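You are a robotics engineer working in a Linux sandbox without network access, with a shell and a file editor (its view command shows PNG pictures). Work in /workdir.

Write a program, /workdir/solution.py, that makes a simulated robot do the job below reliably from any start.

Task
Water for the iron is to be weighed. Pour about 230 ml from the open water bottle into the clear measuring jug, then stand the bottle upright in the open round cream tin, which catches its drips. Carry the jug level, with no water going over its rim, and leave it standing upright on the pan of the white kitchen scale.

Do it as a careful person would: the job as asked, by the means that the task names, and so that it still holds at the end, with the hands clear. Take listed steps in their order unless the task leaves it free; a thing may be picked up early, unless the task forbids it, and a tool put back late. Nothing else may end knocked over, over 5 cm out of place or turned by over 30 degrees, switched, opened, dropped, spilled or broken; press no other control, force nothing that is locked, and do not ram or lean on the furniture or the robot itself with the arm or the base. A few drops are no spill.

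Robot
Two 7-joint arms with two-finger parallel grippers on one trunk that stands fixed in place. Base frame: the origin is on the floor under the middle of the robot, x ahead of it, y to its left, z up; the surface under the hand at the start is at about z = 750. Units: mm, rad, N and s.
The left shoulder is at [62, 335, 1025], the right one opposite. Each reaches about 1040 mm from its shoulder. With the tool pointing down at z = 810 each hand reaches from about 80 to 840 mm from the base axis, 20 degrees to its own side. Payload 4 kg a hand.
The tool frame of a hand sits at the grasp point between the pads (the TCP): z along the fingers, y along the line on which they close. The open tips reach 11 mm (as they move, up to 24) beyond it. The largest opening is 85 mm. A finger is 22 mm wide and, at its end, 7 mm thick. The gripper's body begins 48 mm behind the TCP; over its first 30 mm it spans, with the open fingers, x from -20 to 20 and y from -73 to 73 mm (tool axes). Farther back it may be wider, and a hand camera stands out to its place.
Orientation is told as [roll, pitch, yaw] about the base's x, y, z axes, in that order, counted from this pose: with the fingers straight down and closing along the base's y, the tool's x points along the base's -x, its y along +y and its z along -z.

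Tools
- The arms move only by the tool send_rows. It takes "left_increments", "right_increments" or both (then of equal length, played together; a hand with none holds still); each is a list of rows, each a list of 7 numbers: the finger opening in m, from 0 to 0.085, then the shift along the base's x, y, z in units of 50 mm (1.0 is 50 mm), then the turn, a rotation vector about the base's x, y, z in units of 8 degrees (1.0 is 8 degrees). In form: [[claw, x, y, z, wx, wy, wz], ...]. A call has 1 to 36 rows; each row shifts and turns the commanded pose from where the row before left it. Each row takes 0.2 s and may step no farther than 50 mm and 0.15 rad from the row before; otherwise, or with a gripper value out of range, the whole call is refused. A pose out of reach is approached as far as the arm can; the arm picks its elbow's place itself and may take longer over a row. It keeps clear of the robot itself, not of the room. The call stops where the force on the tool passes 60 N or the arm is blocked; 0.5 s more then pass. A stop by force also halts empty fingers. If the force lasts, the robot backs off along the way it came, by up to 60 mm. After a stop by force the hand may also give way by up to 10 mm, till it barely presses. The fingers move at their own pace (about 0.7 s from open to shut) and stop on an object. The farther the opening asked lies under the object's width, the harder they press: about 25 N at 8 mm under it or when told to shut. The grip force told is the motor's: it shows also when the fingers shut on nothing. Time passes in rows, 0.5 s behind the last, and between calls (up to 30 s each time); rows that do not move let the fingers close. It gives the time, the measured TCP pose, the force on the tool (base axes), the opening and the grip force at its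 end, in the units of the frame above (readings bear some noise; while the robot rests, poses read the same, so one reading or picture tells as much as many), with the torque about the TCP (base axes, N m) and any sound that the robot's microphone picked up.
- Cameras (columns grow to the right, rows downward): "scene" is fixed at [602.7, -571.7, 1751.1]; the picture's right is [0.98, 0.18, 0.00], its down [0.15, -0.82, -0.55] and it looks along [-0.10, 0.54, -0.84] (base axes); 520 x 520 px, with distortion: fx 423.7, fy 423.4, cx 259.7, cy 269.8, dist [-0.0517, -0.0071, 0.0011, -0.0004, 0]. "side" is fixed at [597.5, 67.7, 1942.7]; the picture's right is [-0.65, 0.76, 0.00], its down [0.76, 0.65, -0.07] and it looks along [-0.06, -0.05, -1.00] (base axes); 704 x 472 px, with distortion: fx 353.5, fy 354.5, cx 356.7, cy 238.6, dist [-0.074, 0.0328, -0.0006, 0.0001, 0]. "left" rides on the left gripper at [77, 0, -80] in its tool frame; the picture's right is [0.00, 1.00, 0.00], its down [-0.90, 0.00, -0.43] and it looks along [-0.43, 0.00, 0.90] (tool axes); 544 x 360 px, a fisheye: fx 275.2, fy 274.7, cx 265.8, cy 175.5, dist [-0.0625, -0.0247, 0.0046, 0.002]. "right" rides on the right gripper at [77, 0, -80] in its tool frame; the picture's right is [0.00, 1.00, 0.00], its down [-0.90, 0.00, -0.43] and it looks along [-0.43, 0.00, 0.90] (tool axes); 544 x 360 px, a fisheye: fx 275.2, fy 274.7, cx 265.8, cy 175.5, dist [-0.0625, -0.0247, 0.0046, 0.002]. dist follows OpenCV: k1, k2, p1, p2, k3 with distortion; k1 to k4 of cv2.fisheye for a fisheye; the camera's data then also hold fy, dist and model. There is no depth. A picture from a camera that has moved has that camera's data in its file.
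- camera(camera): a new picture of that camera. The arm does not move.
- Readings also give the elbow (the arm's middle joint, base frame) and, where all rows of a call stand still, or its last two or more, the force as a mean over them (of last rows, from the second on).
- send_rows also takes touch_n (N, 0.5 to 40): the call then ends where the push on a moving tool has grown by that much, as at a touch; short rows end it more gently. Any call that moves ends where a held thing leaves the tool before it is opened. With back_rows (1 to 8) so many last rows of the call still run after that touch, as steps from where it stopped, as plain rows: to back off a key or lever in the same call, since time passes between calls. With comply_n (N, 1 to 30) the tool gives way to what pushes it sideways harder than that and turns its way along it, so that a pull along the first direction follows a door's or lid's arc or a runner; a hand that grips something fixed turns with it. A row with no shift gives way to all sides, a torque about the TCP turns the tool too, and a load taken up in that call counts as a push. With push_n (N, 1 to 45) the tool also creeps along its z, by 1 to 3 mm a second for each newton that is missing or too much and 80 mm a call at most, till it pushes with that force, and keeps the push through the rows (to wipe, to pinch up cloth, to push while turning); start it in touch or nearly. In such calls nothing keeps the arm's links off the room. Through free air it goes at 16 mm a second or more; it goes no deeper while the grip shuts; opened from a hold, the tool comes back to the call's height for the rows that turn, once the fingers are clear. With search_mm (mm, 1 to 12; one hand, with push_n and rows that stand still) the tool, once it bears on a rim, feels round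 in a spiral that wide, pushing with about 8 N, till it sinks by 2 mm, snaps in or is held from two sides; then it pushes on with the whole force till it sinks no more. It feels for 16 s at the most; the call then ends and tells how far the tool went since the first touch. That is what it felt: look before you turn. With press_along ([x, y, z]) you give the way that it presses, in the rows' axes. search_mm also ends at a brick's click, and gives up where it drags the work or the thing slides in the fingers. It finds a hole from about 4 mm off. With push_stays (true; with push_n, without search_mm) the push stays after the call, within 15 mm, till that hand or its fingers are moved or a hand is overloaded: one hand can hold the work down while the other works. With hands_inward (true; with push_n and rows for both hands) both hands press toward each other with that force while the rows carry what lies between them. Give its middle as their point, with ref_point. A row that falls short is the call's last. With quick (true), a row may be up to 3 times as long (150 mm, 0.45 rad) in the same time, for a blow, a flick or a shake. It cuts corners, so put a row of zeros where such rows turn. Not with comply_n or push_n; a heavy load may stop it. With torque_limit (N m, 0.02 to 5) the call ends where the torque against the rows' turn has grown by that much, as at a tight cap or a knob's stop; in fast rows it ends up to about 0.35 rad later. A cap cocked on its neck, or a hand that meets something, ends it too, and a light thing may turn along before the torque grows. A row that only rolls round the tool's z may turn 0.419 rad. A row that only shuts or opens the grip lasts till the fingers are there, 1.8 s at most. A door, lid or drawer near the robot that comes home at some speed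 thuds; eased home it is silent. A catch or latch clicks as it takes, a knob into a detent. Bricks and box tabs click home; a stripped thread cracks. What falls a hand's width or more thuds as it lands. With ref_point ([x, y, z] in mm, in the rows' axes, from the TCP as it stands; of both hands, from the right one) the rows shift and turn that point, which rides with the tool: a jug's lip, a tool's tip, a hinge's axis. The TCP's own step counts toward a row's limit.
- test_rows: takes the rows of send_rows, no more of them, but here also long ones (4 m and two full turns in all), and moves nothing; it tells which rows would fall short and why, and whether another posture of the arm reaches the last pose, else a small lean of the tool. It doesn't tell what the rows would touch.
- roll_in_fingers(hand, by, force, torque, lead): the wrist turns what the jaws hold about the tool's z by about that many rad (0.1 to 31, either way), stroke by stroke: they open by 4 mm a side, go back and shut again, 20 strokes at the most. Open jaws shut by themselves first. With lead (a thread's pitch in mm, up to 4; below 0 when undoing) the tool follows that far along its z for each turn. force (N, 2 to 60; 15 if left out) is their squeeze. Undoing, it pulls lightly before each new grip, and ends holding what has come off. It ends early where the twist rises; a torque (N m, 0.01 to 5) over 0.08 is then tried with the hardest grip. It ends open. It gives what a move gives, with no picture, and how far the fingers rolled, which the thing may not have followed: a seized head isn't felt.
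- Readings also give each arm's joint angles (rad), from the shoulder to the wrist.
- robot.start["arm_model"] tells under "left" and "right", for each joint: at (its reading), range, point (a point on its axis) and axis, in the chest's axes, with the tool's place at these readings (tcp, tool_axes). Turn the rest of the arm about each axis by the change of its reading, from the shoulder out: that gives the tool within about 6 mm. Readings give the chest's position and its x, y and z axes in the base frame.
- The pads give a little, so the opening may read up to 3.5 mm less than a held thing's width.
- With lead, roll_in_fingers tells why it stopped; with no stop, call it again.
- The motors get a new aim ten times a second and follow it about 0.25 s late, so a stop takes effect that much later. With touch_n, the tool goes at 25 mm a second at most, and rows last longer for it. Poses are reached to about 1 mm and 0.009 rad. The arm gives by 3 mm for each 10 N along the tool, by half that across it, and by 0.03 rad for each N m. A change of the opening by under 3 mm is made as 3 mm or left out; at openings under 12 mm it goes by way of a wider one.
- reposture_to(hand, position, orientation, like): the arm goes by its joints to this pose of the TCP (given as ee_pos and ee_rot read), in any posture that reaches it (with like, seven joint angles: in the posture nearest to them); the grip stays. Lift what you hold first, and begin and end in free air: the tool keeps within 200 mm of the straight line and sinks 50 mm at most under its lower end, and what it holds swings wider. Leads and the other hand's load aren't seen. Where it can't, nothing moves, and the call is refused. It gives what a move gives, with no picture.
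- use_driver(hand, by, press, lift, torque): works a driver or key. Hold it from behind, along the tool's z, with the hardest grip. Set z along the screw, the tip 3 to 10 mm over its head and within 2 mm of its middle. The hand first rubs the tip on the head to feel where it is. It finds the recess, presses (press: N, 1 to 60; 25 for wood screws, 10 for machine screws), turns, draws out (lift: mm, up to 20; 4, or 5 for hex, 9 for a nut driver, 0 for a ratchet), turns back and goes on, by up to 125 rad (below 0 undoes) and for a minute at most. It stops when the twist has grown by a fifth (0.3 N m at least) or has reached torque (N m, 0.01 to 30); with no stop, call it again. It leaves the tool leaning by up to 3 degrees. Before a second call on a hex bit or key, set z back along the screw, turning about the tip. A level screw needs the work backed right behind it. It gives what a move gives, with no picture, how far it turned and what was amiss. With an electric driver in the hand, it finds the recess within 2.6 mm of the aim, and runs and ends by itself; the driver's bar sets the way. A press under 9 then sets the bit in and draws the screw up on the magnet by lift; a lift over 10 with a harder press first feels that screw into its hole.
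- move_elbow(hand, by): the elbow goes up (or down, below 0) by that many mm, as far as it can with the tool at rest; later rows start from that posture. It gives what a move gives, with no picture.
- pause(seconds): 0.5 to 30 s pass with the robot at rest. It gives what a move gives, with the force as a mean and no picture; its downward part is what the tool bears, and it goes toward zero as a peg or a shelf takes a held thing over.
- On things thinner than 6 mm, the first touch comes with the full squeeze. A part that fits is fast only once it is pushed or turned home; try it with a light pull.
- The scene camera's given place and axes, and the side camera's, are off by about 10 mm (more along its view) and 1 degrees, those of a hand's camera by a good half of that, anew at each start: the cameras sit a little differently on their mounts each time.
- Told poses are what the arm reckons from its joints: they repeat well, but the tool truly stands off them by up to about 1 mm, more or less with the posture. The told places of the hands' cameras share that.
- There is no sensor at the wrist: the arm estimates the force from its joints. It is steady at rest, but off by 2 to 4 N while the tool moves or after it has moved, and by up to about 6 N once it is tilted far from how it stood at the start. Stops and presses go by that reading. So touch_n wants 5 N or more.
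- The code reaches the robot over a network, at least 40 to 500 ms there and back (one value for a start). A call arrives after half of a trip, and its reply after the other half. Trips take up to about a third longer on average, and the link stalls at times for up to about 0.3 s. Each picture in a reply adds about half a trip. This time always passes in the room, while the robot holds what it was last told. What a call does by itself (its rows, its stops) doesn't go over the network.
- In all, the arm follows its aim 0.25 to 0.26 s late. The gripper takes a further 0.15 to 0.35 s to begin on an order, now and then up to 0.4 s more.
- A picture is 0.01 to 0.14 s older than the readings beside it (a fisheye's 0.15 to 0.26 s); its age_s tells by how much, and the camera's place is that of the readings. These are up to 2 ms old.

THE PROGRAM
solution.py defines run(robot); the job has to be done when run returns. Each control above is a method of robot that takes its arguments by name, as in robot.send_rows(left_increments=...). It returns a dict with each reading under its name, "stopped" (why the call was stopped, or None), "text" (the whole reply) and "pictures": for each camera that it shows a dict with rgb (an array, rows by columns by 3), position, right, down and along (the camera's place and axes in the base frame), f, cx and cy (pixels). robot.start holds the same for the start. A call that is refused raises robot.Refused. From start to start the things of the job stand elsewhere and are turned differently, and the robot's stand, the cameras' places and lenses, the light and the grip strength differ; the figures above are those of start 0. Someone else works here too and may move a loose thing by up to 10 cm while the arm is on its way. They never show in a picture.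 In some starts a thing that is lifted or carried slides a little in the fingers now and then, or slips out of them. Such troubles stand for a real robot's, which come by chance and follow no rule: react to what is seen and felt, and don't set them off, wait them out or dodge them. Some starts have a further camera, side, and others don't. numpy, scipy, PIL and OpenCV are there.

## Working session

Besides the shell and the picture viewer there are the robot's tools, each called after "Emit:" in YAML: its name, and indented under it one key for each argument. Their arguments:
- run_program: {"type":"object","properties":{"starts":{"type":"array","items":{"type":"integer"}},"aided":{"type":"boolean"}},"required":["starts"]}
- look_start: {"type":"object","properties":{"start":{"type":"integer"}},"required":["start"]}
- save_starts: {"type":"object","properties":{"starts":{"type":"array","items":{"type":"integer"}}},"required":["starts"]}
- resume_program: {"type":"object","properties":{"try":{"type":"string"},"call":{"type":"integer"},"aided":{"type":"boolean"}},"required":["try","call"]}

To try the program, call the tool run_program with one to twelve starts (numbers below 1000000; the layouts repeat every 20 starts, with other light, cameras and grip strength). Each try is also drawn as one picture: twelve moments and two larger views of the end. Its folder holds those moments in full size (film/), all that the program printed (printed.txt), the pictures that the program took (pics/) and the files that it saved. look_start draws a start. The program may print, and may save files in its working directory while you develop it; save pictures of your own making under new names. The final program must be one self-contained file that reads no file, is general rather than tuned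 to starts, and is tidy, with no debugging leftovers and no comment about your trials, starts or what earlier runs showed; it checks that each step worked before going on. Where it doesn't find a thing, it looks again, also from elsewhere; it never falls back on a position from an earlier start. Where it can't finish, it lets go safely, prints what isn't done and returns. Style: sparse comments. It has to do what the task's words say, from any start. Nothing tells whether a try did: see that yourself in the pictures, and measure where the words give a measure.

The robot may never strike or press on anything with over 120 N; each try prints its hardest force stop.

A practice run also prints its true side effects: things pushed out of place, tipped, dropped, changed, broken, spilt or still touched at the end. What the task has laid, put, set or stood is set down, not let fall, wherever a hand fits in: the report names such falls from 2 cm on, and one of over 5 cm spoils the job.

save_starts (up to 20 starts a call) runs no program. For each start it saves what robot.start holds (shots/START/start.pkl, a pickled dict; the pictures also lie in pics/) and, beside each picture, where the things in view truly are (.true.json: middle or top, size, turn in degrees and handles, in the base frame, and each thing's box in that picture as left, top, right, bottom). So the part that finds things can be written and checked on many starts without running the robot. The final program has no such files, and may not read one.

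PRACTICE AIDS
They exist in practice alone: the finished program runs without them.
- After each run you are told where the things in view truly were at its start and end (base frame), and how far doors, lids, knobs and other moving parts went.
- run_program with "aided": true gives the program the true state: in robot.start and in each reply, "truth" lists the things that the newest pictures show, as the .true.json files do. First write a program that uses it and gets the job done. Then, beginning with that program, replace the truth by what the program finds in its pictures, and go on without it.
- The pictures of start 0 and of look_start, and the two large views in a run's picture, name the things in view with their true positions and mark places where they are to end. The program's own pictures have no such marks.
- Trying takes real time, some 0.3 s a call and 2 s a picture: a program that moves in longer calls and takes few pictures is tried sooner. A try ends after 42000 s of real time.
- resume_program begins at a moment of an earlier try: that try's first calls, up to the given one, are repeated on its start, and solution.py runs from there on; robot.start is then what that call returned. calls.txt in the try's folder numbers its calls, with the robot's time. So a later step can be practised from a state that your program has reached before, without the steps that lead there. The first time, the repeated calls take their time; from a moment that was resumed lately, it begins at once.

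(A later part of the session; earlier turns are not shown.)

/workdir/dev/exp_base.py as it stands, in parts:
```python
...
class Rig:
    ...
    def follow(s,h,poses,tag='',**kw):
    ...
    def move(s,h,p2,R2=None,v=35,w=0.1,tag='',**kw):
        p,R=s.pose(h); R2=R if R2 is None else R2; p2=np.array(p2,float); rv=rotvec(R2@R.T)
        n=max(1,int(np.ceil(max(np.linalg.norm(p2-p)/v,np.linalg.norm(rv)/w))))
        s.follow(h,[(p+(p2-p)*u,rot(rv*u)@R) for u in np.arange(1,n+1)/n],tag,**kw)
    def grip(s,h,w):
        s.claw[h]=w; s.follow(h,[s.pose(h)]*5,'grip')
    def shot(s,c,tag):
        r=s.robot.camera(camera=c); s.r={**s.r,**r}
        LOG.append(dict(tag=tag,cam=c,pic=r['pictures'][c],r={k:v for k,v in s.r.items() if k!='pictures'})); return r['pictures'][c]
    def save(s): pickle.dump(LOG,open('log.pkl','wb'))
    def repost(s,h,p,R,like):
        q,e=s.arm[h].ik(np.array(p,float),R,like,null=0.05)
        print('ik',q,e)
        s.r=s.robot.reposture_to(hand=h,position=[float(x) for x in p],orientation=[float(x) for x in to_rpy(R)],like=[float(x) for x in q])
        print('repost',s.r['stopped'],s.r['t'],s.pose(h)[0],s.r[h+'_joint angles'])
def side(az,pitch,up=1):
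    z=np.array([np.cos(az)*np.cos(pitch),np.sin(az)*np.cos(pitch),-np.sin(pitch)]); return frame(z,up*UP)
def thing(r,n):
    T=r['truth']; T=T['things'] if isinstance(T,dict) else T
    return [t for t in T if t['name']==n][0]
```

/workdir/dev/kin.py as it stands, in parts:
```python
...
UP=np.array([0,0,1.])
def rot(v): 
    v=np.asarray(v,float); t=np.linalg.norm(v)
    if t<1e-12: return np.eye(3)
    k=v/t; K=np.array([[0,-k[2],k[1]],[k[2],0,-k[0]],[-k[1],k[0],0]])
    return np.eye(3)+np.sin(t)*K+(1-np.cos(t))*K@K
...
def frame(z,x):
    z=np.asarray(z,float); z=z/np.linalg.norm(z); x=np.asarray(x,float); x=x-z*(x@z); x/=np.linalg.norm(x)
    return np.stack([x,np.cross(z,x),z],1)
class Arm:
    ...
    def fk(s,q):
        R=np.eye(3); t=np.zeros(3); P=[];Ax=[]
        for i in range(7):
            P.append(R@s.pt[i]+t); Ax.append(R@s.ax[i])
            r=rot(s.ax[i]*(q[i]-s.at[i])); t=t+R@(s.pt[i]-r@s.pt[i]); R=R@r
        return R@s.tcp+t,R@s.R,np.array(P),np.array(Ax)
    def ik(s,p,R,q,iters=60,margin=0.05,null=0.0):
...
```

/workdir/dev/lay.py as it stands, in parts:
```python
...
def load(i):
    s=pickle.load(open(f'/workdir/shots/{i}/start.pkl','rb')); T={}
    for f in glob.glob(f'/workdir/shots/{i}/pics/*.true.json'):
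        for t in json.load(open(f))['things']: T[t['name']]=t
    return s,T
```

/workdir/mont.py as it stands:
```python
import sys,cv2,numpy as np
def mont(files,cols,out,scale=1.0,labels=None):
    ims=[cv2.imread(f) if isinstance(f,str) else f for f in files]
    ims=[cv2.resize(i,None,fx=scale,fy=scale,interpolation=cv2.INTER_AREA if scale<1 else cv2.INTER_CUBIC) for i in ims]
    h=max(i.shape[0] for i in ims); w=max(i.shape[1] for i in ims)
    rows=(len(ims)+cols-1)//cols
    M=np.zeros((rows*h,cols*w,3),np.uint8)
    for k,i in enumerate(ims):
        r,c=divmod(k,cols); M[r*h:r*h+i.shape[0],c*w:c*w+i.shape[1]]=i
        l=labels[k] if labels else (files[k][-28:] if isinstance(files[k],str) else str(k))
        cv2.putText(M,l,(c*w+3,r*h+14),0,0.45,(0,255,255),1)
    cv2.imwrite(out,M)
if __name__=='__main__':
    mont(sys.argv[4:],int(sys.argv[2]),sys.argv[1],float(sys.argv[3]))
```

Emit:
run_program:
  starts: [0]
  aided: true

```text
start 0: the program ran to its end; ended at 30 s after 26 calls; force stops 0; side effects: water bottle is still touched; jug was dragged, not carried; picture: runs/002_start0/film.png
truly, at the start (base frame, mm): water bottle middle [627.0, 121.0, 856.0], turned -45.0 degrees; measuring jug middle [437.0, 125.0, 822.0], turned 94.0 degrees; button tin top [920.0, 148.0, 754.0], turned 33.0 degrees; kitchen scale pan top [378.0, -170.0, 768.0], turned -90.0 degrees; kitchen scale middle [360.0, -170.0, 759.0], turned -90.0 degrees; top dotted square middle [616.0, -143.0, 755.0], its own corners [[478.0, -56.0, 754.0], [510.0, -257.0, 755.0], [750.0, -232.0, 755.0], [729.0, -25.0, 753.0]], 100% lying open; dotted square middle [615.0, -137.0, 753.0], its own corners [[494.0, -35.0, 752.0], [513.0, -263.0, 754.0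], [750.0, -238.0, 753.0], [703.0, -14.0, 752.0]], 100% lying open; dotted square middle [617.0, -145.0, 754.0], its own corners [[480.0, -57.0, 753.0], [510.0, -261.0, 754.0], [751.0, -237.0, 754.0], [728.0, -26.0, 752.0]], 100% lying open; dotted square middle [615.0, -138.0, 752.0], its own corners [[494.0, -34.0, 751.0], [517.0, -269.0, 752.0], [753.0, -238.0, 752.0], [698.0, -11.0, 751.0]], 100% lying open; dotted square middle [615.0, -134.0, 751.0], its own corners [[493.0, -30.0, 750.0], [516.0, -265.0, 751.0], [752.0, -233.0, 751.0], [701.0, -8.0, 750.0]], 100% lying open; dotted square middle [617.0, -147.0, 753.0], its own corners [[479.0, -55.0, 751.0], [510.0, -267.0, 753.0], [752.0, -241.0, 753.0], [728.0, -25.0, 751.0]], 100% lying open; dotted square middle [616.0, -148.0, 752.0], its own corners [[479.0, -57.0, 751.0], [508.0, -271.0, 752.0], [748.0, -240.0, 751.0], [727.0, -26.0, 751.0]], 100% lying open; dotted square middle [616.0, -147.0, 750.0], its own corners [[481.0, -54.0, 750.0], [506.0, -269.0, 750.0], [751.0, -242.0, 750.0], [726.0, -24.0, 750.0]], 100% lying open; kitchen scale tare button middle [274.0, -225.0, 769.0], slid to -0.0 (shut 0.0, open 2.0)
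truly, at the end (base frame, mm): water bottle middle [628.0, 119.0, 916.0], turned -44.0 degrees; measuring jug middle [493.0, 99.0, 822.0], turned 93.0 degrees; button tin top [920.0, 148.0, 754.0], turned 33.0 degrees; kitchen scale pan top [378.0, -170.0, 768.0], turned -90.0 degrees; lid middle [670.0, 200.0, 756.0], turned -90.0 degrees; kitchen scale middle [360.0, -170.0, 759.0], turned -90.0 degrees; dotted square middle [615.0, -134.0, 751.0], its own corners [[493.0, -30.0, 750.0], [516.0, -265.0, 751.0], [752.0, -233.0, 751.0], [701.0, -8.0, 750.0]], 100% lying open; dotted square middle [615.0, -137.0, 753.0], its own corners [[494.0, -35.0, 752.0], [513.0, -263.0, 754.0], [750.0, -238.0, 753.0], [703.0, -14.0, 752.0]], 100% lying open; dotted square middle [615.0, -138.0, 752.0], its own corners [[494.0, -34.0, 751.0], [517.0, -269.0, 752.0], [753.0, -238.0, 752.0], [698.0, -11.0, 751.0]], 100% lying open; top dotted square middle [616.0, -143.0, 755.0], its own corners [[478.0, -56.0, 754.0], [510.0, -257.0, 755.0], [750.0, -232.0, 755.0], [729.0, -25.0, 753.0]], 100% lying open; dotted square middle [617.0, -145.0, 754.0], its own corners [[480.0, -57.0, 753.0], [510.0, -261.0, 754.0], [751.0, -237.0, 754.0], [728.0, -26.0, 752.0]], 100% lying open; dotted square middle [617.0, -147.0, 753.0], its own corners [[479.0, -55.0, 751.0], [510.0, -267.0, 753.0], [752.0, -241.0, 753.0], [728.0, -25.0, 751.0]], 100% lying open; dotted square middle [616.0, -148.0, 752.0], its own corners [[479.0, -57.0, 751.0], [508.0, -271.0, 752.0], [748.0, -240.0, 751.0], [727.0, -26.0, 751.0]], 100% lying open; dotted square middle [616.0, -147.0, 750.0], its own corners [[481.0, -54.0, 750.0], [506.0, -269.0, 750.0], [751.0, -242.0, 750.0], [726.0, -24.0, 750.0]], 100% lying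 open; kitchen scale tare button middle [274.0, -225.0, 769.0], slid to -0.0 (shut 0.0, open 2.0); button tin middle [920.0, 148.0, 792.0], turned 33.0 degrees
truly, parts that move: kitchen scale tare button slides from 0 (shut) to 2 (open) mm: -0 at the start, -0 to -0 on the way, -0 at the end
 -9.24] F [-0.5, -1.1, 1.1] [0.25, -0.22, 0.06] w 85.2 0.0 q [-0.265, 1.669, -2.456, 1.621, 1.644, 1.735, 3.061] []
 right t 8.3 err [-1.23  0.43 -0.2 ] [ 0.1   0.06 -0.22] F [0.8, -1.1, 1.8] [0.07, 0.11, 0.22] w 85.2 0.1 q [-0.344, 1.843, -2.019, 2.203, 1.833, 1.356, 2.775] []
 right t 9.5 err [ 0.04 -0.42  0.8 ] [-0.13 -0.11  0.31] F [0.5, -2.2, 1.5] [0.14, 0.01, 0.33] w 85.2 0.0 q [-0.487, 2.0, -1.826, 2.239, 2.005, 1.091, 2.892] []
 right t 10.7 err [ 0.44 -0.22  0.1 ] [-0.02  0.04 -0.26] F [-1.3, -1.8, 1.6] [0.13, -0.23, -0.14] w 85.2 0.1 q [-0.384, 1.728, -1.848, 2.185, 1.84, 1.157, 2.733] []
 left t 14.1 err [-0.7 -1.2  0.4] [-0.11 -0.11  0.  ] F [1.1, 1.0, 0.0] [-0.17, 0.31, -0.19] w 85.2 0.0 q [-0.473, 0.407, -0.679, 0.929, 0.264, 1.88, 3.058] []
ik [-0.53  0.82 -0.28  1.3  -0.94  1.49  2.1 ] 0.006223254291566102
repost None 19.1 [ 615.1  259.5 1041.2] [-0.548, 0.826, -0.307, 1.306, -0.923, 1.477, 2.101]
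 left t 20.5 err [-0.48 -0.15  0.51] [-0.14  0.25 -0.01] F [-2.5, 0.0, -1.6] [0.01, 0.1, -0.19] w 85.2 0.0 q [-0.552, 1.011, -0.305, 1.37, -0.901, 1.346, 2.299] []
 left t 21.9 err [ 0.36 -0.66 -0.62] [ 0.16  0.16 -0.2 ] F [-1.6, -1.3, 0.3] [0.31, 0.11, -0.13] w 85.2 0.1 q [-0.44, 1.042, -0.328, 1.438, -0.979, 1.194, 2.349] []
 left t 23.6 err [-0.1  0.6  0. ] [ 0.   -0.04  0.11] F [-3.3, -0.8, 1.3] [0.29, 0.02, 0.12] w 85.2 0.0 q [-0.351, 1.089, -0.372, 1.464, -1.04, 1.063, 2.384] []
grip left t 26.0 err [0.  0.7 0.3] [ 0.   -0.02  0.05] F [-3.4, -0.3, 1.9] [0.31, 0.05, 0.12] w 58.4 7.7 q [-0.353, 1.089, -0.372, 1.466, -1.04, 1.063, 2.386] []
 left t 28.0 err [ 0.1 -0.5  0.5] [ 0.11  0.03 -0.05] F [-2.0, -0.2, -4.0] [0.17, -0.1, -0.21] w 58.4 7.5 q [-0.346, 0.972, -0.365, 1.471, -1.042, 1.112, 2.285] []
t: 29.8
left_ee_pos: [627.1, 120.4, 925.0]
left_ee_rot: [0.005, 1.187, 1.663]
left_force: [-2.2, -0.4, -4.3]
left_mean force: [-2.34, -0.3, -4.22]
left_torque: [0.15, -0.1, -0.19]
left_grip_width: 58.4
left_grip_force: 7.6
left_joint angles: [-0.346, 0.974, -0.365, 1.471, -1.042, 1.112, 2.286]
left_elbow: [384.0, 452.9, 1263.1]
right_ee_pos: [416.7, 6.5, 849.4]
right_ee_rot: [0.001, -0.787, 1.391]
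right_force: [0.3, 0.4, 0.3]
right_mean force: [0.34, 0.35, 0.34]
right_torque: [0.01, -0.06, 0.2]
right_grip_width: 85.2
right_grip_force: 0.0
right_joint angles: [-0.386, 1.73, -1.847, 2.185, 1.84, 1.155, 2.737]
right_elbow: [441.1, -498.8, 964.0]
chest position: [0.1, 0.0, 1024.8]
chest axes: [[1.0, 0.0, -0.0001], [0.0, 1.0, 0.0], [0.0001, 0.0, 1.0]]
```

```bash
cd /workdir; ls runs/002_start0 runs/002_start0/pics runs/002_start0/film; cat runs/002_start0/calls.txt | cut -c1-150; head -c 2500 runs/002_start0/printed.txt | cut -c1-700; grep -n "^r1\|^ right\|STOP" runs/002_start0/printed.txt | cut -c1-200
cat > dev/showlog.py <<'E'
import sys,pickle,cv2
sys.path.insert(0,'/workdir')
from mont import mont
L=pickle.load(open(sys.argv[1]+'/log.pkl','rb'))
sel=sys.argv[4:] 
L=[l for l in L if not sel or any(l['tag'].startswith(s) for s in sel)]
mont([l['pic']['rgb'][:,:,::-1].copy() for l in L],int(sys.argv[2]),'/workdir/v/a.png',float(sys.argv[3]),[l['tag'] for l in L])
E
python3 dev/showlog.py runs/002_start0 3 1.0 bottle jug pre at held lifted
```

```text
runs/002_start0:
calls.txt
film
film.png
log.pkl
pics
printed.txt
solution.py

runs/002_start0/film:
00_0s.png
01_5s.png
02_5s.png
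03_11s.png
04_11s.png
05_19s.png
06_19s.png
07_26s.png
08_26s.png
09_30s.png
10_30s.png
11_30s.png

runs/002_start0/pics:
000_left.json
000_left.png
000_right.json
000_right.png
000_scene.json
000_scene.png
000_side.json
000_side.png
001_left.json
001_left.png
005_right.json
005_right.png
007_right.json
007_right.png
009_right.json
009_right.png
011_right.json
011_right.png
014_right.json
014_right.png
019_left.json
019_left.png
021_left.json
021_left.png
023_left.json
023_left.png
026_left.json
026_left.png
028_left.json
028_left.png
030_scene.json
030_scene.png
1 0.1 s camera
2 4.2 s send_rows
3 5.0 s send_rows
4 5.1 s camera
5 6.0 s send_rows
6 6.1 s camera
7 8.3 s send_rows
8 8.4 s camera
9 9.5 s send_rows
10 9.6 s camera
11 10.7 s send_rows
12 10.8 s camera
13 14.1 s send_rows
14 19.1 s reposture_to
15 20.5 s send_rows
16 20.6 s camera
17 21.9 s send_rows
18 22.0 s camera
19 23.6 s send_rows
20 23.7 s camera
21 26.0 s send_rows
22 26.1 s camera
23 28.0 s send_rows
24 28.1 s camera
25 29.8 s pause
26 30.0 s camera
[{'name': 'water bottle', 'centre': [627.0, 121.0, 856.0], 'size': [64.0, 64.0, 213.0], 'yaw': -45.0, 'tilt': 0, 'foot_top_z': [750.0, 963.0]}, {'name': 'measuring jug', 'centre': [437.0, 125.0, 822.0], 'size': [173.0, 120.0, 145.0], 'yaw': 94.0, 'tilt': 0, 'foot_top_z': [750.0, 895.0], 'handles': [[432.0, 205.0, 830.0]]}, {'name': 'button tin', 'top': [920.0, 148.0, 754.0], 'size': [143.0, 143.0], 'yaw': 33.0}, {'name': 'kitchen scale pan', 'top': [378.0, -170.0, 768.0], 'size': [146.0, 140.0], 'yaw': -90.0}, {'name': 'kitchen scale', 'centre': [360.0, -170.0, 759.0], 'size': [170.0, 220.0, 18.0], 'yaw': -90.0, 'tilt': 0, 'foot_top_z': [750.0, 768.0]}, {'name': 'kitchen scale tare button', 
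taken
r1 right t 4.2 err [-17.97  -5.14  14.  ] [ -4.19   4.88 -10.02] F [0.4, -1.4, 1.0] [0.23, 0.04, 0.07] w 85.2 0.1 q [-0.286, 1.614, -2.423, 1.59, 1.595, 1.726, 3.063] []
t: 4.2
left_ee_pos: [340.5, 160.5, 1205.2]
left_ee_rot: [0.0, 0.0, 0.0]
left_force: [-0.2, -0.5, 0.0]
left_torque: [0.06, -0.05, 0.01]
left_grip_width: 85.2
left_grip_force: 0.1
left_joint angles: [0.464, 0.052, -0.082, 1.293, 0.003, 1.796, 2.595]
left_elbow: [81.8, 324.9, 1445.1]
right_ee_pos: [574.3, -81.1, 1014.0]
right_ee_rot: [0.082, -0.691, 1.166]
right_force: [0.4, -1.4, 1.0]
right_torque: [0.23, 0.04, 0.07]
right_grip_width: 85.2
right_grip_force: 0.1
right_joint angles: [-0.286, 1.614, -2.423, 1.59, 1.595, 1.726, 3.063]
right_elbow: [458.9, -464.9, 1011.0]
right hand out of reach, approached as far as the arm can: row 15 (row 15: joint 7 at its end (1 is at the shoulder); short by 11.0 mm and 0.087 rad)
right joints allow a turn about the tool's z of: [6.109, 0.0]
chest position: [-0.0, 0.0, 1024.8]
chest axes: [[1.0, 0.0, 0.0], [0.0, 1.0, 0.0], [0.0, 0.0, 1.0]]
 right t 5.0 err [-30.83 -72.97  93.  ] [-4.33  4.83 -9.98] F [1.0, -1.9, 1.2] [0.27, -0.04, 0.2] w 85.2 0.1 q [-0.26, 1.634, -2.464, 1.592, 1.628, 1.77, 3.061] []
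 right t 6.0 err [-30.03 -67.07 142.6 ] [-20.06   9.23  -9.24] F [-0.5, -1.1, 1.1] [0.25, -0.22, 0.06] w 85.2 0.0 q [-0.265, 1.669, -2.456, 1.621, 1.644, 1.735, 3.061] []
 right t 8.3 err [-1.23  0.43 -0.2 ] [ 0.1   0.06 -0.22] F [0.8, -1.1, 1.8] [0.07, 0.11, 0.22] w 85.2 0.1 q [-0.344, 1.843, -2.019, 2.203, 1.833, 1.356, 2.775] []
 right t 9.5 err [ 0.04 -0.42  0.8 ] [-0.13 -0.11  0.31] F [0.5, -2.2, 1.5] [0.14, 0.01
3:r1 right t 4.2 err [-17.97  -5.14  14.  ] [ -4.19   4.88 -10.02] F [0.4, -1.4, 1.0] [0.23, 0.04, 0.07] w 85.2 0.1 q [-0.286, 1.614, -2.423, 1.59, 1.595, 1.726, 3.063] []
25: right t 5.0 err [-30.83 -72.97  93.  ] [-4.33  4.83 -9.98] F [1.0, -1.9, 1.2] [0.27, -0.04, 0.2] w 85.2 0.1 q [-0.26, 1.634, -2.464, 1.592, 1.628, 1.77, 3.061] []
26: right t 6.0 err [-30.03 -67.07 142.6 ] [-20.06   9.23  -9.24] F [-0.5, -1.1, 1.1] [0.25, -0.22, 0.06] w 85.2 0.0 q [-0.265, 1.669, -2.456, 1.621, 1.644, 1.735, 3.061] []
27: right t 8.3 err [-1.23  0.43 -0.2 ] [ 0.1   0.06 -0.22] F [0.8, -1.1, 1.8] [0.07, 0.11, 0.22] w 85.2 0.1 q [-0.344, 1.843, -2.019, 2.203, 1.833, 1.356, 2.775] []
28: right t 9.5 err [ 0.04 -0.42  0.8 ] [-0.13 -0.11  0.31] F [0.5, -2.2, 1.5] [0.14, 0.01, 0.33] w 85.2 0.0 q [-0.487, 2.0, -1.826, 2.239, 2.005, 1.091, 2.892] []
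29: right t 10.7 err [ 0.44 -0.22  0.1 ] [-0.02  0.04 -0.26] F [-1.3, -1.8, 1.6] [0.13, -0.23, -0.14] w 85.2 0.1 q [-0.384, 1.728, -1.848, 2.185, 1.84, 1.157, 2.733] []
```

View /workdir/v/a.png

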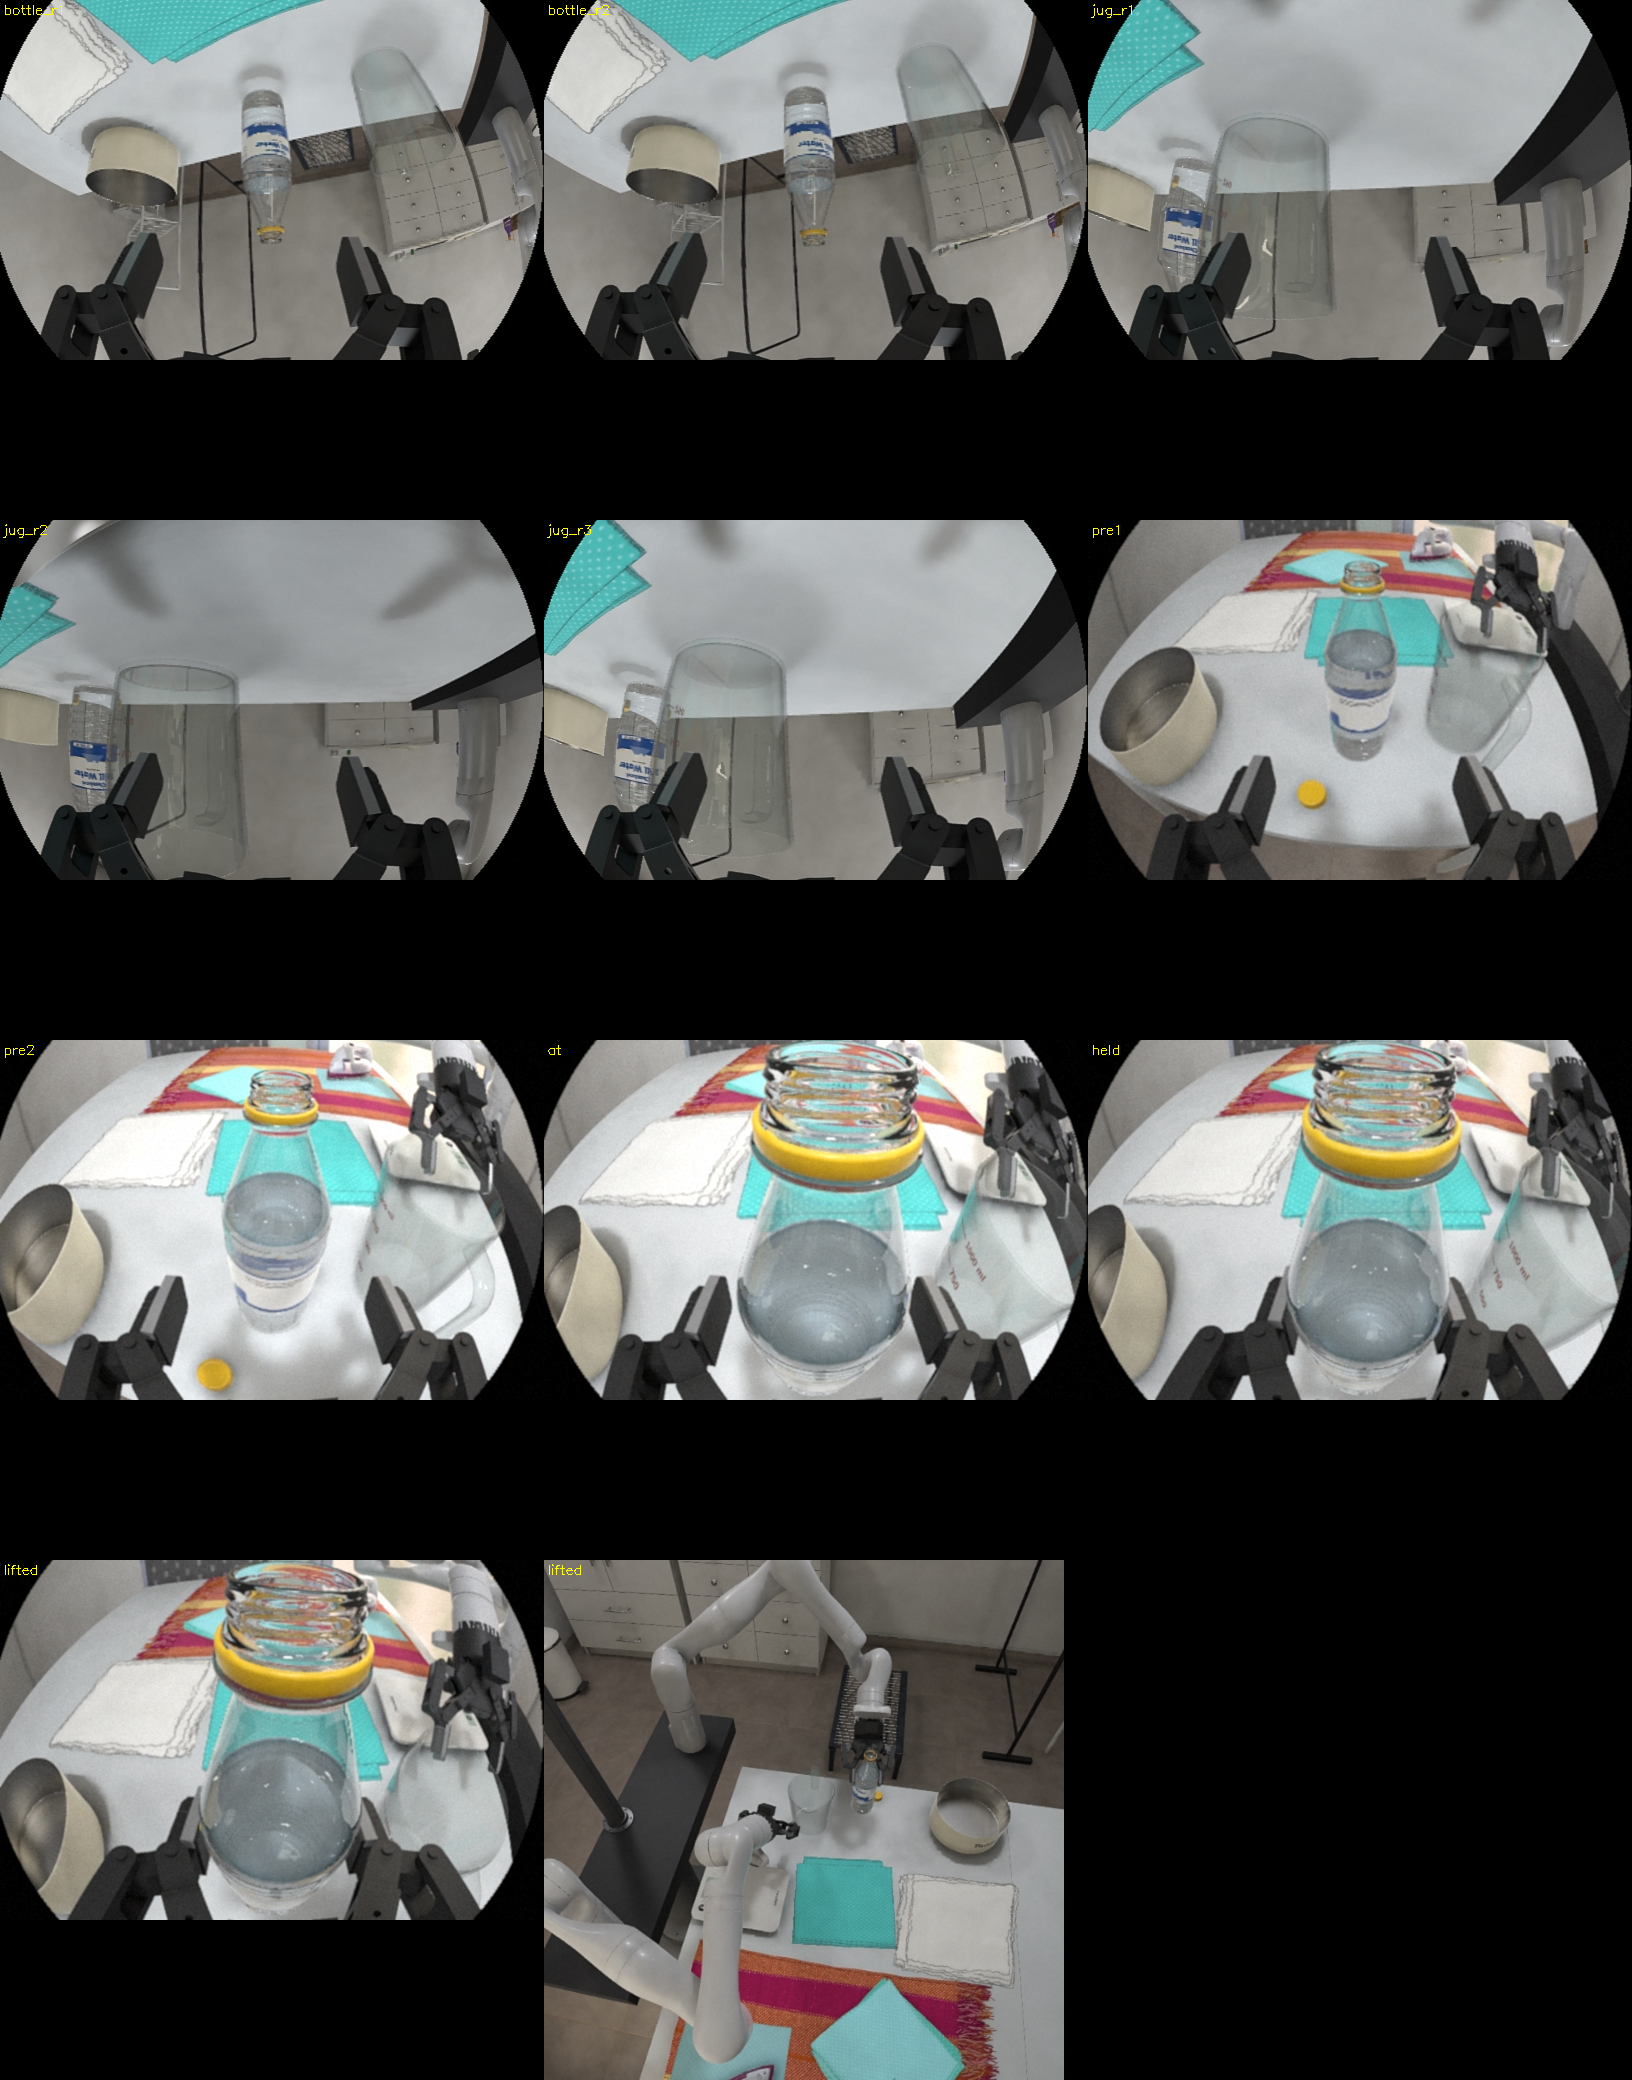

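```bash
cd /workdir; python3 - <<'E'
import pickle
L=pickle.load(open('runs/002_start0/log.pkl','rb'))
for l in L:
    r=l['r']; T={t['name']:t for t in r['truth']}
    print(l['tag'],r['t'],r['right_ee_pos'],r['right_force'],[ (T[n].get('centre'),T[n].get('tilt'),T[n].get('yaw')) for n in ('measuring jug','water bottle') if n in T])
print([t for t in L[5]['r']['truth'] if 'square' not in t['name']])
print(list(L[-1]['r'].keys()))
E
```

```text
bottle_r1 5.0 [573.6, -80.0, 1013.0] [1.0, -1.9, 1.2] [([437.0, 125.0, 822.0], 0, 94.0), ([627.0, 121.0, 856.0], 0, -45.0)]
bottle_r2 6.0 [574.4, -74.1, 1002.6] [-0.5, -1.1, 1.1] [([437.0, 125.0, 822.0], 0, 94.0), ([627.0, 121.0, 856.0], 0, -45.0)]
jug_r1 8.3 [413.2, -2.6, 859.8] [0.8, -1.1, 1.8] [([493.0, 99.0, 822.0], 0, 93.0), ([627.0, 121.0, 856.0], 0, -45.0)]
jug_r2 9.5 [416.2, 6.4, 820.8] [0.5, -2.2, 1.5] [([493.0, 99.0, 822.0], 0, 93.0), ([627.0, 121.0, 856.0], 0, -45.0)]
jug_r3 10.7 [416.6, 6.6, 850.1] [-1.3, -1.8, 1.6] [([493.0, 99.0, 822.0], 0, 93.0), ([627.0, 121.0, 856.0], 0, -45.0)]
pre1 20.5 [416.6, 6.4, 849.4] [0.6, 0.3, 0.7] [([493.0, 99.0, 822.0], 0, 93.0), ([627.0, 121.0, 856.0], 0, -45.0)]
pre2 21.9 [416.6, 6.4, 849.4] [0.3, 0.4, 0.3] [([493.0, 99.0, 822.0], 0, 93.0), ([627.0, 121.0, 856.0], 0, -45.0)]
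at 23.6 [416.6, 6.5, 849.4] [0.3, 0.4, 0.3] [([493.0, 99.0, 822.0], 0, 93.0), ([627.0, 121.0, 856.0], 0, -45.0)]
held 26.0 [416.6, 6.5, 849.4] [0.3, 0.3, 0.3] [([493.0, 99.0, 822.0], 0, 93.0), ([627.0, 121.0, 857.0], 0, -44.0)]
lifted 28.0 [416.7, 6.5, 849.4] [0.3, 0.3, 0.4] [([493.0, 99.0, 822.0], 0, 93.0), ([627.0, 119.0, 917.0], 0, -44.0)]
lifted 28.0 [416.7, 6.5, 849.4] [0.3, 0.3, 0.4] [([493.0, 99.0, 822.0], 0, 93.0), ([628.0, 119.0, 916.0], 0, -44.0)]
[{'name': 'water bottle', 'centre': [627.0, 121.0, 856.0], 'size': [64.0, 64.0, 213.0], 'yaw': -45.0, 'tilt': 0, 'foot_top_z': [750.0, 963.0]}, {'name': 'measuring jug', 'centre': [493.0, 99.0, 822.0], 'size': [173.0, 120.0, 145.0], 'yaw': 93.0, 'tilt': 0, 'foot_top_z': [750.0, 895.0], 'handles': [[490.0, 179.0, 830.0]]}, {'name': 'button tin', 'top': [920.0, 148.0, 754.0], 'size': [143.0, 143.0], 'yaw': 33.0}, {'name': 'kitchen scale pan', 'top': [378.0, -170.0, 768.0], 'size': [146.0, 140.0], 'yaw': -90.0}, {'name': 'lid', 'centre': [670.0, 200.0, 756.0], 'size': [32.0, 32.0, 13.0], 'yaw': -90.0, 'tilt': 0, 'foot_top_z': [750.0, 763.0]}, {'name': 'kitchen scale', 'centre': [360.0, -170.0, 759.0], 'size': [170.0, 220.0, 18.0], 'yaw': -90.0, 'tilt': 0, 'foot_top_z': [750.0, 768.0]}, {'name': 'kitchen scale tare button', 'centre': [274.0, -225.0, 769.0], 'handles': [[274.0, -225.0, 771.0]], 'moves': 'slides', 'axis': [0.0, 0.0, -1.0], 'now': -0.0, 'shut_open': [0.0, 2.0]}, {'name': 'button tin', 'centre': [920.0, 148.0, 792.0], 'size': [196.0, 196.0, 85.0], 'yaw': 33.0, 'tilt': 0, 'foot_top_z': [750.0, 835.0]}]
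['stopped', 'text', 't', 'left_ee_pos', 'left_ee_rot', 'left_force', 'left_torque', 'left_grip_width', 'left_grip_force', 'left_joint angles', 'left_elbow', 'right_ee_pos', 'right_ee_rot', 'right_force', 'right_torque', 'right_grip_width', 'right_grip_force', 'right_joint angles', 'right_elbow', "left joints allow a turn about the tool's z of", 'chest position', 'chest axes', 'truth', 'taken']
```

```bash
cd /workdir/dev; cat > e2.py <<'E'
def best_q(arm,p,R,seedq):
    rng=np.random.default_rng(0); out=[]
    for k in range(14):
        w=p-310*R[:,2]; az=np.arctan2(w[1]-arm.pt[1][1],w[0]-60)
        q0=np.array([-az,0.8,0,1.8,0,-0.5,0])+rng.normal(size=7)*[.4,.2,.4,.2,1.2,.8,1.5]
        q,e=arm.ik(p,R,np.clip(q0,arm.rng[:,0]+.1,arm.rng[:,1]-.1),iters=40,null=0.1)
        if e<3: out.append(q)
    return max(out,key=lambda q:min(.7,np.minimum(q-arm.rng[:,0],arm.rng[:,1]-q).min())+arm.fk(q)[2][3][2]/500-0.05*np.abs(q-seedq).sum())
def run(robot):
    g=Rig(robot); rad=np.radians
    def where(n,c='scene',key='centre'):
        g.shot(c,'w_'+n); t=thing(g.r,n); return np.array(t.get(key,t.get('top'))),t
    def go(h,p,R): g.repost(h,p,R,best_q(g.arm[h],np.array(p,float),R,np.array(g.r[h+'_joint angles'])))
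    def u(a): return np.array([np.cos(a),np.sin(a),0])
    try:
        b,_=where('water bottle','left'); j,_=where('measuring jug','left'); t=np.array(thing(robot.start,'button tin')['top'])
        ar=rad(70); Rr=side(ar,rad(20))
        go('right',np.r_[j[:2],1020]-u(ar)*200,Rr)
        az=rad(-85); R=side(az,rad(22)); P=np.r_[b[:2],865]
        go('left',P-R[:,2]*150+[0,0,120],R)
        b,_=where('water bottle','left'); P=np.r_[b[:2],865]
        g.move('left',P-R[:,2]*150); b,_=where('water bottle','left'); P=np.r_[b[:2],865]
        g.move('left',P-R[:,2]*70); b,_=where('water bottle','left'); P=np.r_[b[:2],865]
        g.move('left',P,v=15); g.grip('left',0.053); g.shot('left','held')
        g.move('left',P+[0,0,100],v=10); g.shot('left','lifted')
        j,_=where('measuring jug','right')
        g.move('right',np.r_[j[:2],835]-u(ar)*160,Rr,v=25)
        j,tj=where('measuring jug','right'); print('jug',tj)
        ap=rad(-105); d=u(ap); m=np.cross(d,UP); Ru=side(ap,rad(22))
        def pose(th):
            Q=rot(d*rad(th)); lip=Q@(UP*98+m*12)
            zl=np.interp(th,[0,45,70,90],[1060,1000,965,945]); back=np.interp(th,[0,45,60],[130,40,20])
            return np.r_[j[:2],zl]-m*back-lip,Q@Ru
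        g.move('left',*pose(0),v=15,w=0.05); g.shot('right','p0'); g.shot('left','l0')
        g.follow('left',[pose(x) for x in np.linspace(2,56,28)]); g.shot('right','p56'); g.shot('left','l56')
        th=56
        while th<88:
            st=4 if th<72 else 2
            g.follow('left',[pose(th+x*st) for x in (.25,.5,.75,1)],tag=str(th+st)); th+=st
            g.shot('right',f'p{th}a'); r=robot.pause(seconds=3); print(r['left_mean force'],r['left_torque'],r['text'][-200:] if 'sound' in r['text'] or 'hear' in r['text'] else ''); g.shot('right',f'p{th}'); g.shot('left',f'l{th}')
        robot.pause(seconds=5); g.shot('right','p88b'); g.shot('scene','pour')
        g.follow('left',[pose(x) for x in np.linspace(86,0,30)]); g.shot('right','pend'); g.shot('left','lend')
        g.move('left',[760,200,1000],side(rad(-50),rad(22)),v=20,w=0.06); g.shot('left','carry1')
        t=np.array(thing(g.r,'button tin').get('top',t)); at=np.arctan2(t[1]-335,t[0]-60)
        g.move('left',np.r_[t[:2],1000],side(at,rad(22)),v=20,w=0.06); g.shot('left','carry2')
        g.move('left',np.r_[t[:2],885],v=12); g.move('left',np.r_[t[:2],860],v=3,touch_n=6); g.shot('left','down')
        g.grip('left',.085); p,R=g.pose('left'); g.move('left',p-R[:,2]*110,v=15); g.shot('left','away')
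        g.move('left',g.pose('left')[0]+[-100,100,150])
        g.move('right',g.pose('right')[0]+[0,0,200])
    finally: g.save()
E
cat kin.py exp_base.py e2.py > ../solution.py
```

```text
(no output)
```

Emit:
run_program:
  starts: [0]
  aided: true

```text
start 0: the program crashed; ended at 0 s after 2 calls; force stops 0; side effects: none; picture: runs/003_start0/film.png
truly, at the start (base frame, mm): water bottle middle [627.0, 121.0, 856.0], turned -45.0 degrees; measuring jug middle [437.0, 125.0, 822.0], turned 94.0 degrees; button tin top [920.0, 148.0, 754.0], turned 33.0 degrees; kitchen scale pan top [378.0, -170.0, 768.0], turned -90.0 degrees; kitchen scale middle [360.0, -170.0, 759.0], turned -90.0 degrees; top dotted square middle [616.0, -143.0, 755.0], its own corners [[478.0, -56.0, 754.0], [510.0, -257.0, 755.0], [750.0, -232.0, 755.0], [729.0, -25.0, 753.0]], 100% lying open; dotted square middle [615.0, -137.0, 753.0], its own corners [[494.0, -35.0, 752.0], [513.0, -263.0, 754.0], [750.0, -238.0, 753.0], [703.0, -14.0, 752.0]], 100% lying open; dotted square middle [617.0, -145.0, 754.0], its own corners [[480.0, -57.0, 753.0], [510.0, -261.0, 754.0], [751.0, -237.0, 754.0], [728.0, -26.0, 752.0]], 100% lying open; dotted square middle [615.0, -138.0, 752.0], its own corners [[494.0, -34.0, 751.0], [517.0, -269.0, 752.0], [753.0, -238.0, 752.0], [698.0, -11.0, 751.0]], 100% lying open; dotted square middle [615.0, -134.0, 751.0], its own corners [[493.0, -30.0, 750.0], [516.0, -265.0, 751.0], [752.0, -233.0, 751.0], [701.0, -8.0, 750.0]], 100% lying open; dotted square middle [617.0, -147.0, 753.0], its own corners [[479.0, -55.0, 751.0], [510.0, -267.0, 753.0], [752.0, -241.0, 753.0], [728.0, -25.0, 751.0]], 100% lying open;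 dotted square middle [616.0, -148.0, 752.0], its own corners [[479.0, -57.0, 751.0], [508.0, -271.0, 752.0], [748.0, -240.0, 751.0], [727.0, -26.0, 751.0]], 100% lying open; dotted square middle [616.0, -147.0, 750.0], its own corners [[481.0, -54.0, 750.0], [506.0, -269.0, 750.0], [751.0, -242.0, 750.0], [726.0, -24.0, 750.0]], 100% lying open; kitchen scale tare button middle [274.0, -225.0, 769.0], slid to -0.0 (shut 0.0, open 2.0)
truly, at the end (base frame, mm): water bottle middle [627.0, 121.0, 856.0], turned -45.0 degrees; measuring jug middle [437.0, 125.0, 822.0], turned 94.0 degrees; button tin top [920.0, 148.0, 754.0], turned 33.0 degrees; kitchen scale pan top [378.0, -170.0, 768.0], turned -90.0 degrees; kitchen scale middle [360.0, -170.0, 759.0], turned -90.0 degrees; top dotted square middle [616.0, -143.0, 755.0], its own corners [[478.0, -56.0, 754.0], [510.0, -257.0, 755.0], [750.0, -232.0, 755.0], [729.0, -25.0, 753.0]], 100% lying open; dotted square middle [615.0, -137.0, 753.0], its own corners [[494.0, -35.0, 752.0], [513.0, -263.0, 754.0], [750.0, -238.0, 753.0], [703.0, -14.0, 752.0]], 100% lying open; dotted square middle [617.0, -145.0, 754.0], its own corners [[480.0, -57.0, 753.0], [510.0, -261.0, 754.0], [751.0, -237.0, 754.0], [728.0, -26.0, 752.0]], 100% lying open; dotted square middle [615.0, -138.0, 752.0], its own corners [[494.0, -34.0, 751.0], [517.0, -269.0, 752.0], [753.0, -238.0, 752.0], [698.0, -11.0, 751.0]], 100% lying open; dotted square middle [615.0, -134.0, 751.0], its own corners [[493.0, -30.0, 750.0], [516.0, -265.0, 751.0], [752.0, -233.0, 751.0], [701.0, -8.0, 750.0]], 100% lying open; dotted square middle [617.0, -147.0, 753.0], its own corners [[479.0, -55.0, 751.0], [510.0, -267.0, 753.0], [752.0, -241.0, 753.0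], [728.0, -25.0, 751.0]], 100% lying open; dotted square middle [616.0, -148.0, 752.0], its own corners [[479.0, -57.0, 751.0], [508.0, -271.0, 752.0], [748.0, -240.0, 751.0], [727.0, -26.0, 751.0]], 100% lying open; dotted square middle [616.0, -147.0, 750.0], its own corners [[481.0, -54.0, 750.0], [506.0, -269.0, 750.0], [751.0, -242.0, 750.0], [726.0, -24.0, 750.0]], 100% lying open; kitchen scale tare button middle [274.0, -225.0, 769.0], slid to -0.0 (shut 0.0, open 2.0)
truly, parts that move: kitchen scale tare button slides from 0 (shut) to 2 (open) mm: -0 at the start, -0 to -0 on the way, -0 at the end
Traceback (most recent call last):
  File "solution.py", line 102, in run
    go('right',np.r_[j[:2],1020]-u(ar)*200,Rr)
    ~~^^^^^^^^^^^^^^^^^^^^^^^^^^^^^^^^^^^^^^^^
  File "solution.py", line 97, in go
    def go(h,p,R): g.repost(h,p,R,best_q(g.arm[h],np.array(p,float),R,np.array(g.r[h+'_joint angles'])))
                                  ~~~~~~^^^^^^^^^^^^^^^^^^^^^^^^^^^^^^^^^^^^^^^^^^^^^^^^^^^^^^^^^^^^^^^
  File "solution.py", line 92, in best_q
    return max(out,key=lambda q:min(.7,np.minimum(q-arm.rng[:,0],arm.rng[:,1]-q).min())+arm.fk(q)[2][3][2]/500-0.05*np.abs(q-seedq).sum())
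ValueError: max() iterable argument is empty
```

```bash
cd /workdir/dev; cat > feas2.py <<'E'
from kin import *; from lay import *
np.set_printoptions(precision=2,suppress=True,linewidth=160)
s,_=load(0); L=Arm(s,'right')
def side(az,pitch,up):
    z=np.array([np.cos(az)*np.cos(pitch),np.sin(az)*np.cos(pitch),-np.sin(pitch)]); return frame(z,up*UP)
rng=np.random.default_rng(0)
def best(p,R):
    out=[]
    for k in range(8):
        w=p-310*R[:,2]; az=np.arctan2(w[1]+330,w[0]-60)
        q0=np.array([-az,0.8,0,1.8,0,0.3,0])+rng.normal(size=7)*[.5,.2,.5,.2,1.2,.8,1.8]
        q,e=L.ik(p,R,np.clip(q0,L.rng[:,0]+.1,L.rng[:,1]-.1),iters=40)
        if e<2 and L.fk(q)[2][3][2]>1100: out.append(q)
    if not out: return None
    return max(out,key=lambda q:np.minimum(q-L.rng[:,0],L.rng[:,1]-q).min())
for i in [0,1,3,7,9,10,13,15,19]:
    s,T=load(i); j=np.array(T['measuring jug']['centre'])
    row=''
    for pitch,dist,z,up in [(20,160,835,1),(35,190,840,1),(55,100,900,-1),(65,100,900,-1)]:
        row+=f' {pitch}/{up}:'
        for az in range(30,136,15):
            a=np.radians(az); R=side(a,np.radians(pitch),up); d=np.array([np.cos(a),np.sin(a),0])
            q=best(np.r_[j[:2],z]-d*dist,R)
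            row+='.' if q is None else str(min(9,int(np.minimum(q-L.rng[:,0],L.rng[:,1]-q).min()*10)))
    print(i,row,j[:2])
E
time python3 feas2.py
```

```text
0  20/1:...1187. 35/1:...04883 55/-1:43346896 65/-1:55557997 [437. 125.]
1  20/1:1....178 35/1:.....379 55/-1:13223579 65/-1:54334679 [273. 175.]
3  20/1:....0474 35/1:....0478 55/-1:21012479 65/-1:42223579 [310. 108.]
7  20/1:....1575 35/1:....1486 55/-1:10.13579 65/-1:32224579 [341.  67.]
9  20/1:1....368 35/1:.....368 55/-1:21.02468 65/-1:32223468 [283. 102.]
10  20/1:01..2685 35/1:.1..2697 55/-1:75556898 65/-1:67677998 [340. 255.]
13  20/1:...1576. 35/1:...14971 55/-1:32346896 65/-1:54457996 [450.  98.]
15  20/1:....1563 35/1:....1584 55/-1:....2469 65/-1:10013468 [330.  13.]
19  20/1:...3674. 35/1:...2696. 55/-1:44468984 65/-1:66679985 [502. 111.]
real	0m13.352s
user	0m13.509s
sys	0m0.036s
```

```bash
cd /workdir/dev; python3 - <<'E'
s=open('e2.py').read()
s=s.replace("ar=rad(70); Rr=side(ar,rad(20))","ar=rad(100); Rr=side(ar,rad(58),-1)").replace("np.r_[j[:2],835]-u(ar)*160","np.r_[j[:2],880]-u(ar)*140")
open('e2.py','w').write(s)
E
cat kin.py exp_base.py e2.py > ../solution.py; python3 - <<'E'
import sys; sys.path.insert(0,'/workdir'); sys.path.insert(0,'/workdir/dev')
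from solution import *; from lay import load
s,_=load(0); rad=np.radians
def u(a): return np.array([np.cos(a),np.sin(a),0])
print(best_q(Arm(s,'right'),np.array([437,125,1020])-u(rad(100))*200,side(rad(100),rad(58),-1),np.array(s['right_joint angles'])))
R=side(rad(-85),rad(22))
print(best_q(Arm(s,'left'),np.array([627,121,985])-R[:,2]*150,R,np.array(s['left_joint angles'])))
E
```

```text
[ 0.19  0.4  -0.03  1.59 -0.59  1.19 -1.38]
[-0.7   0.9  -0.63  1.29 -0.71  1.35  1.97]
```

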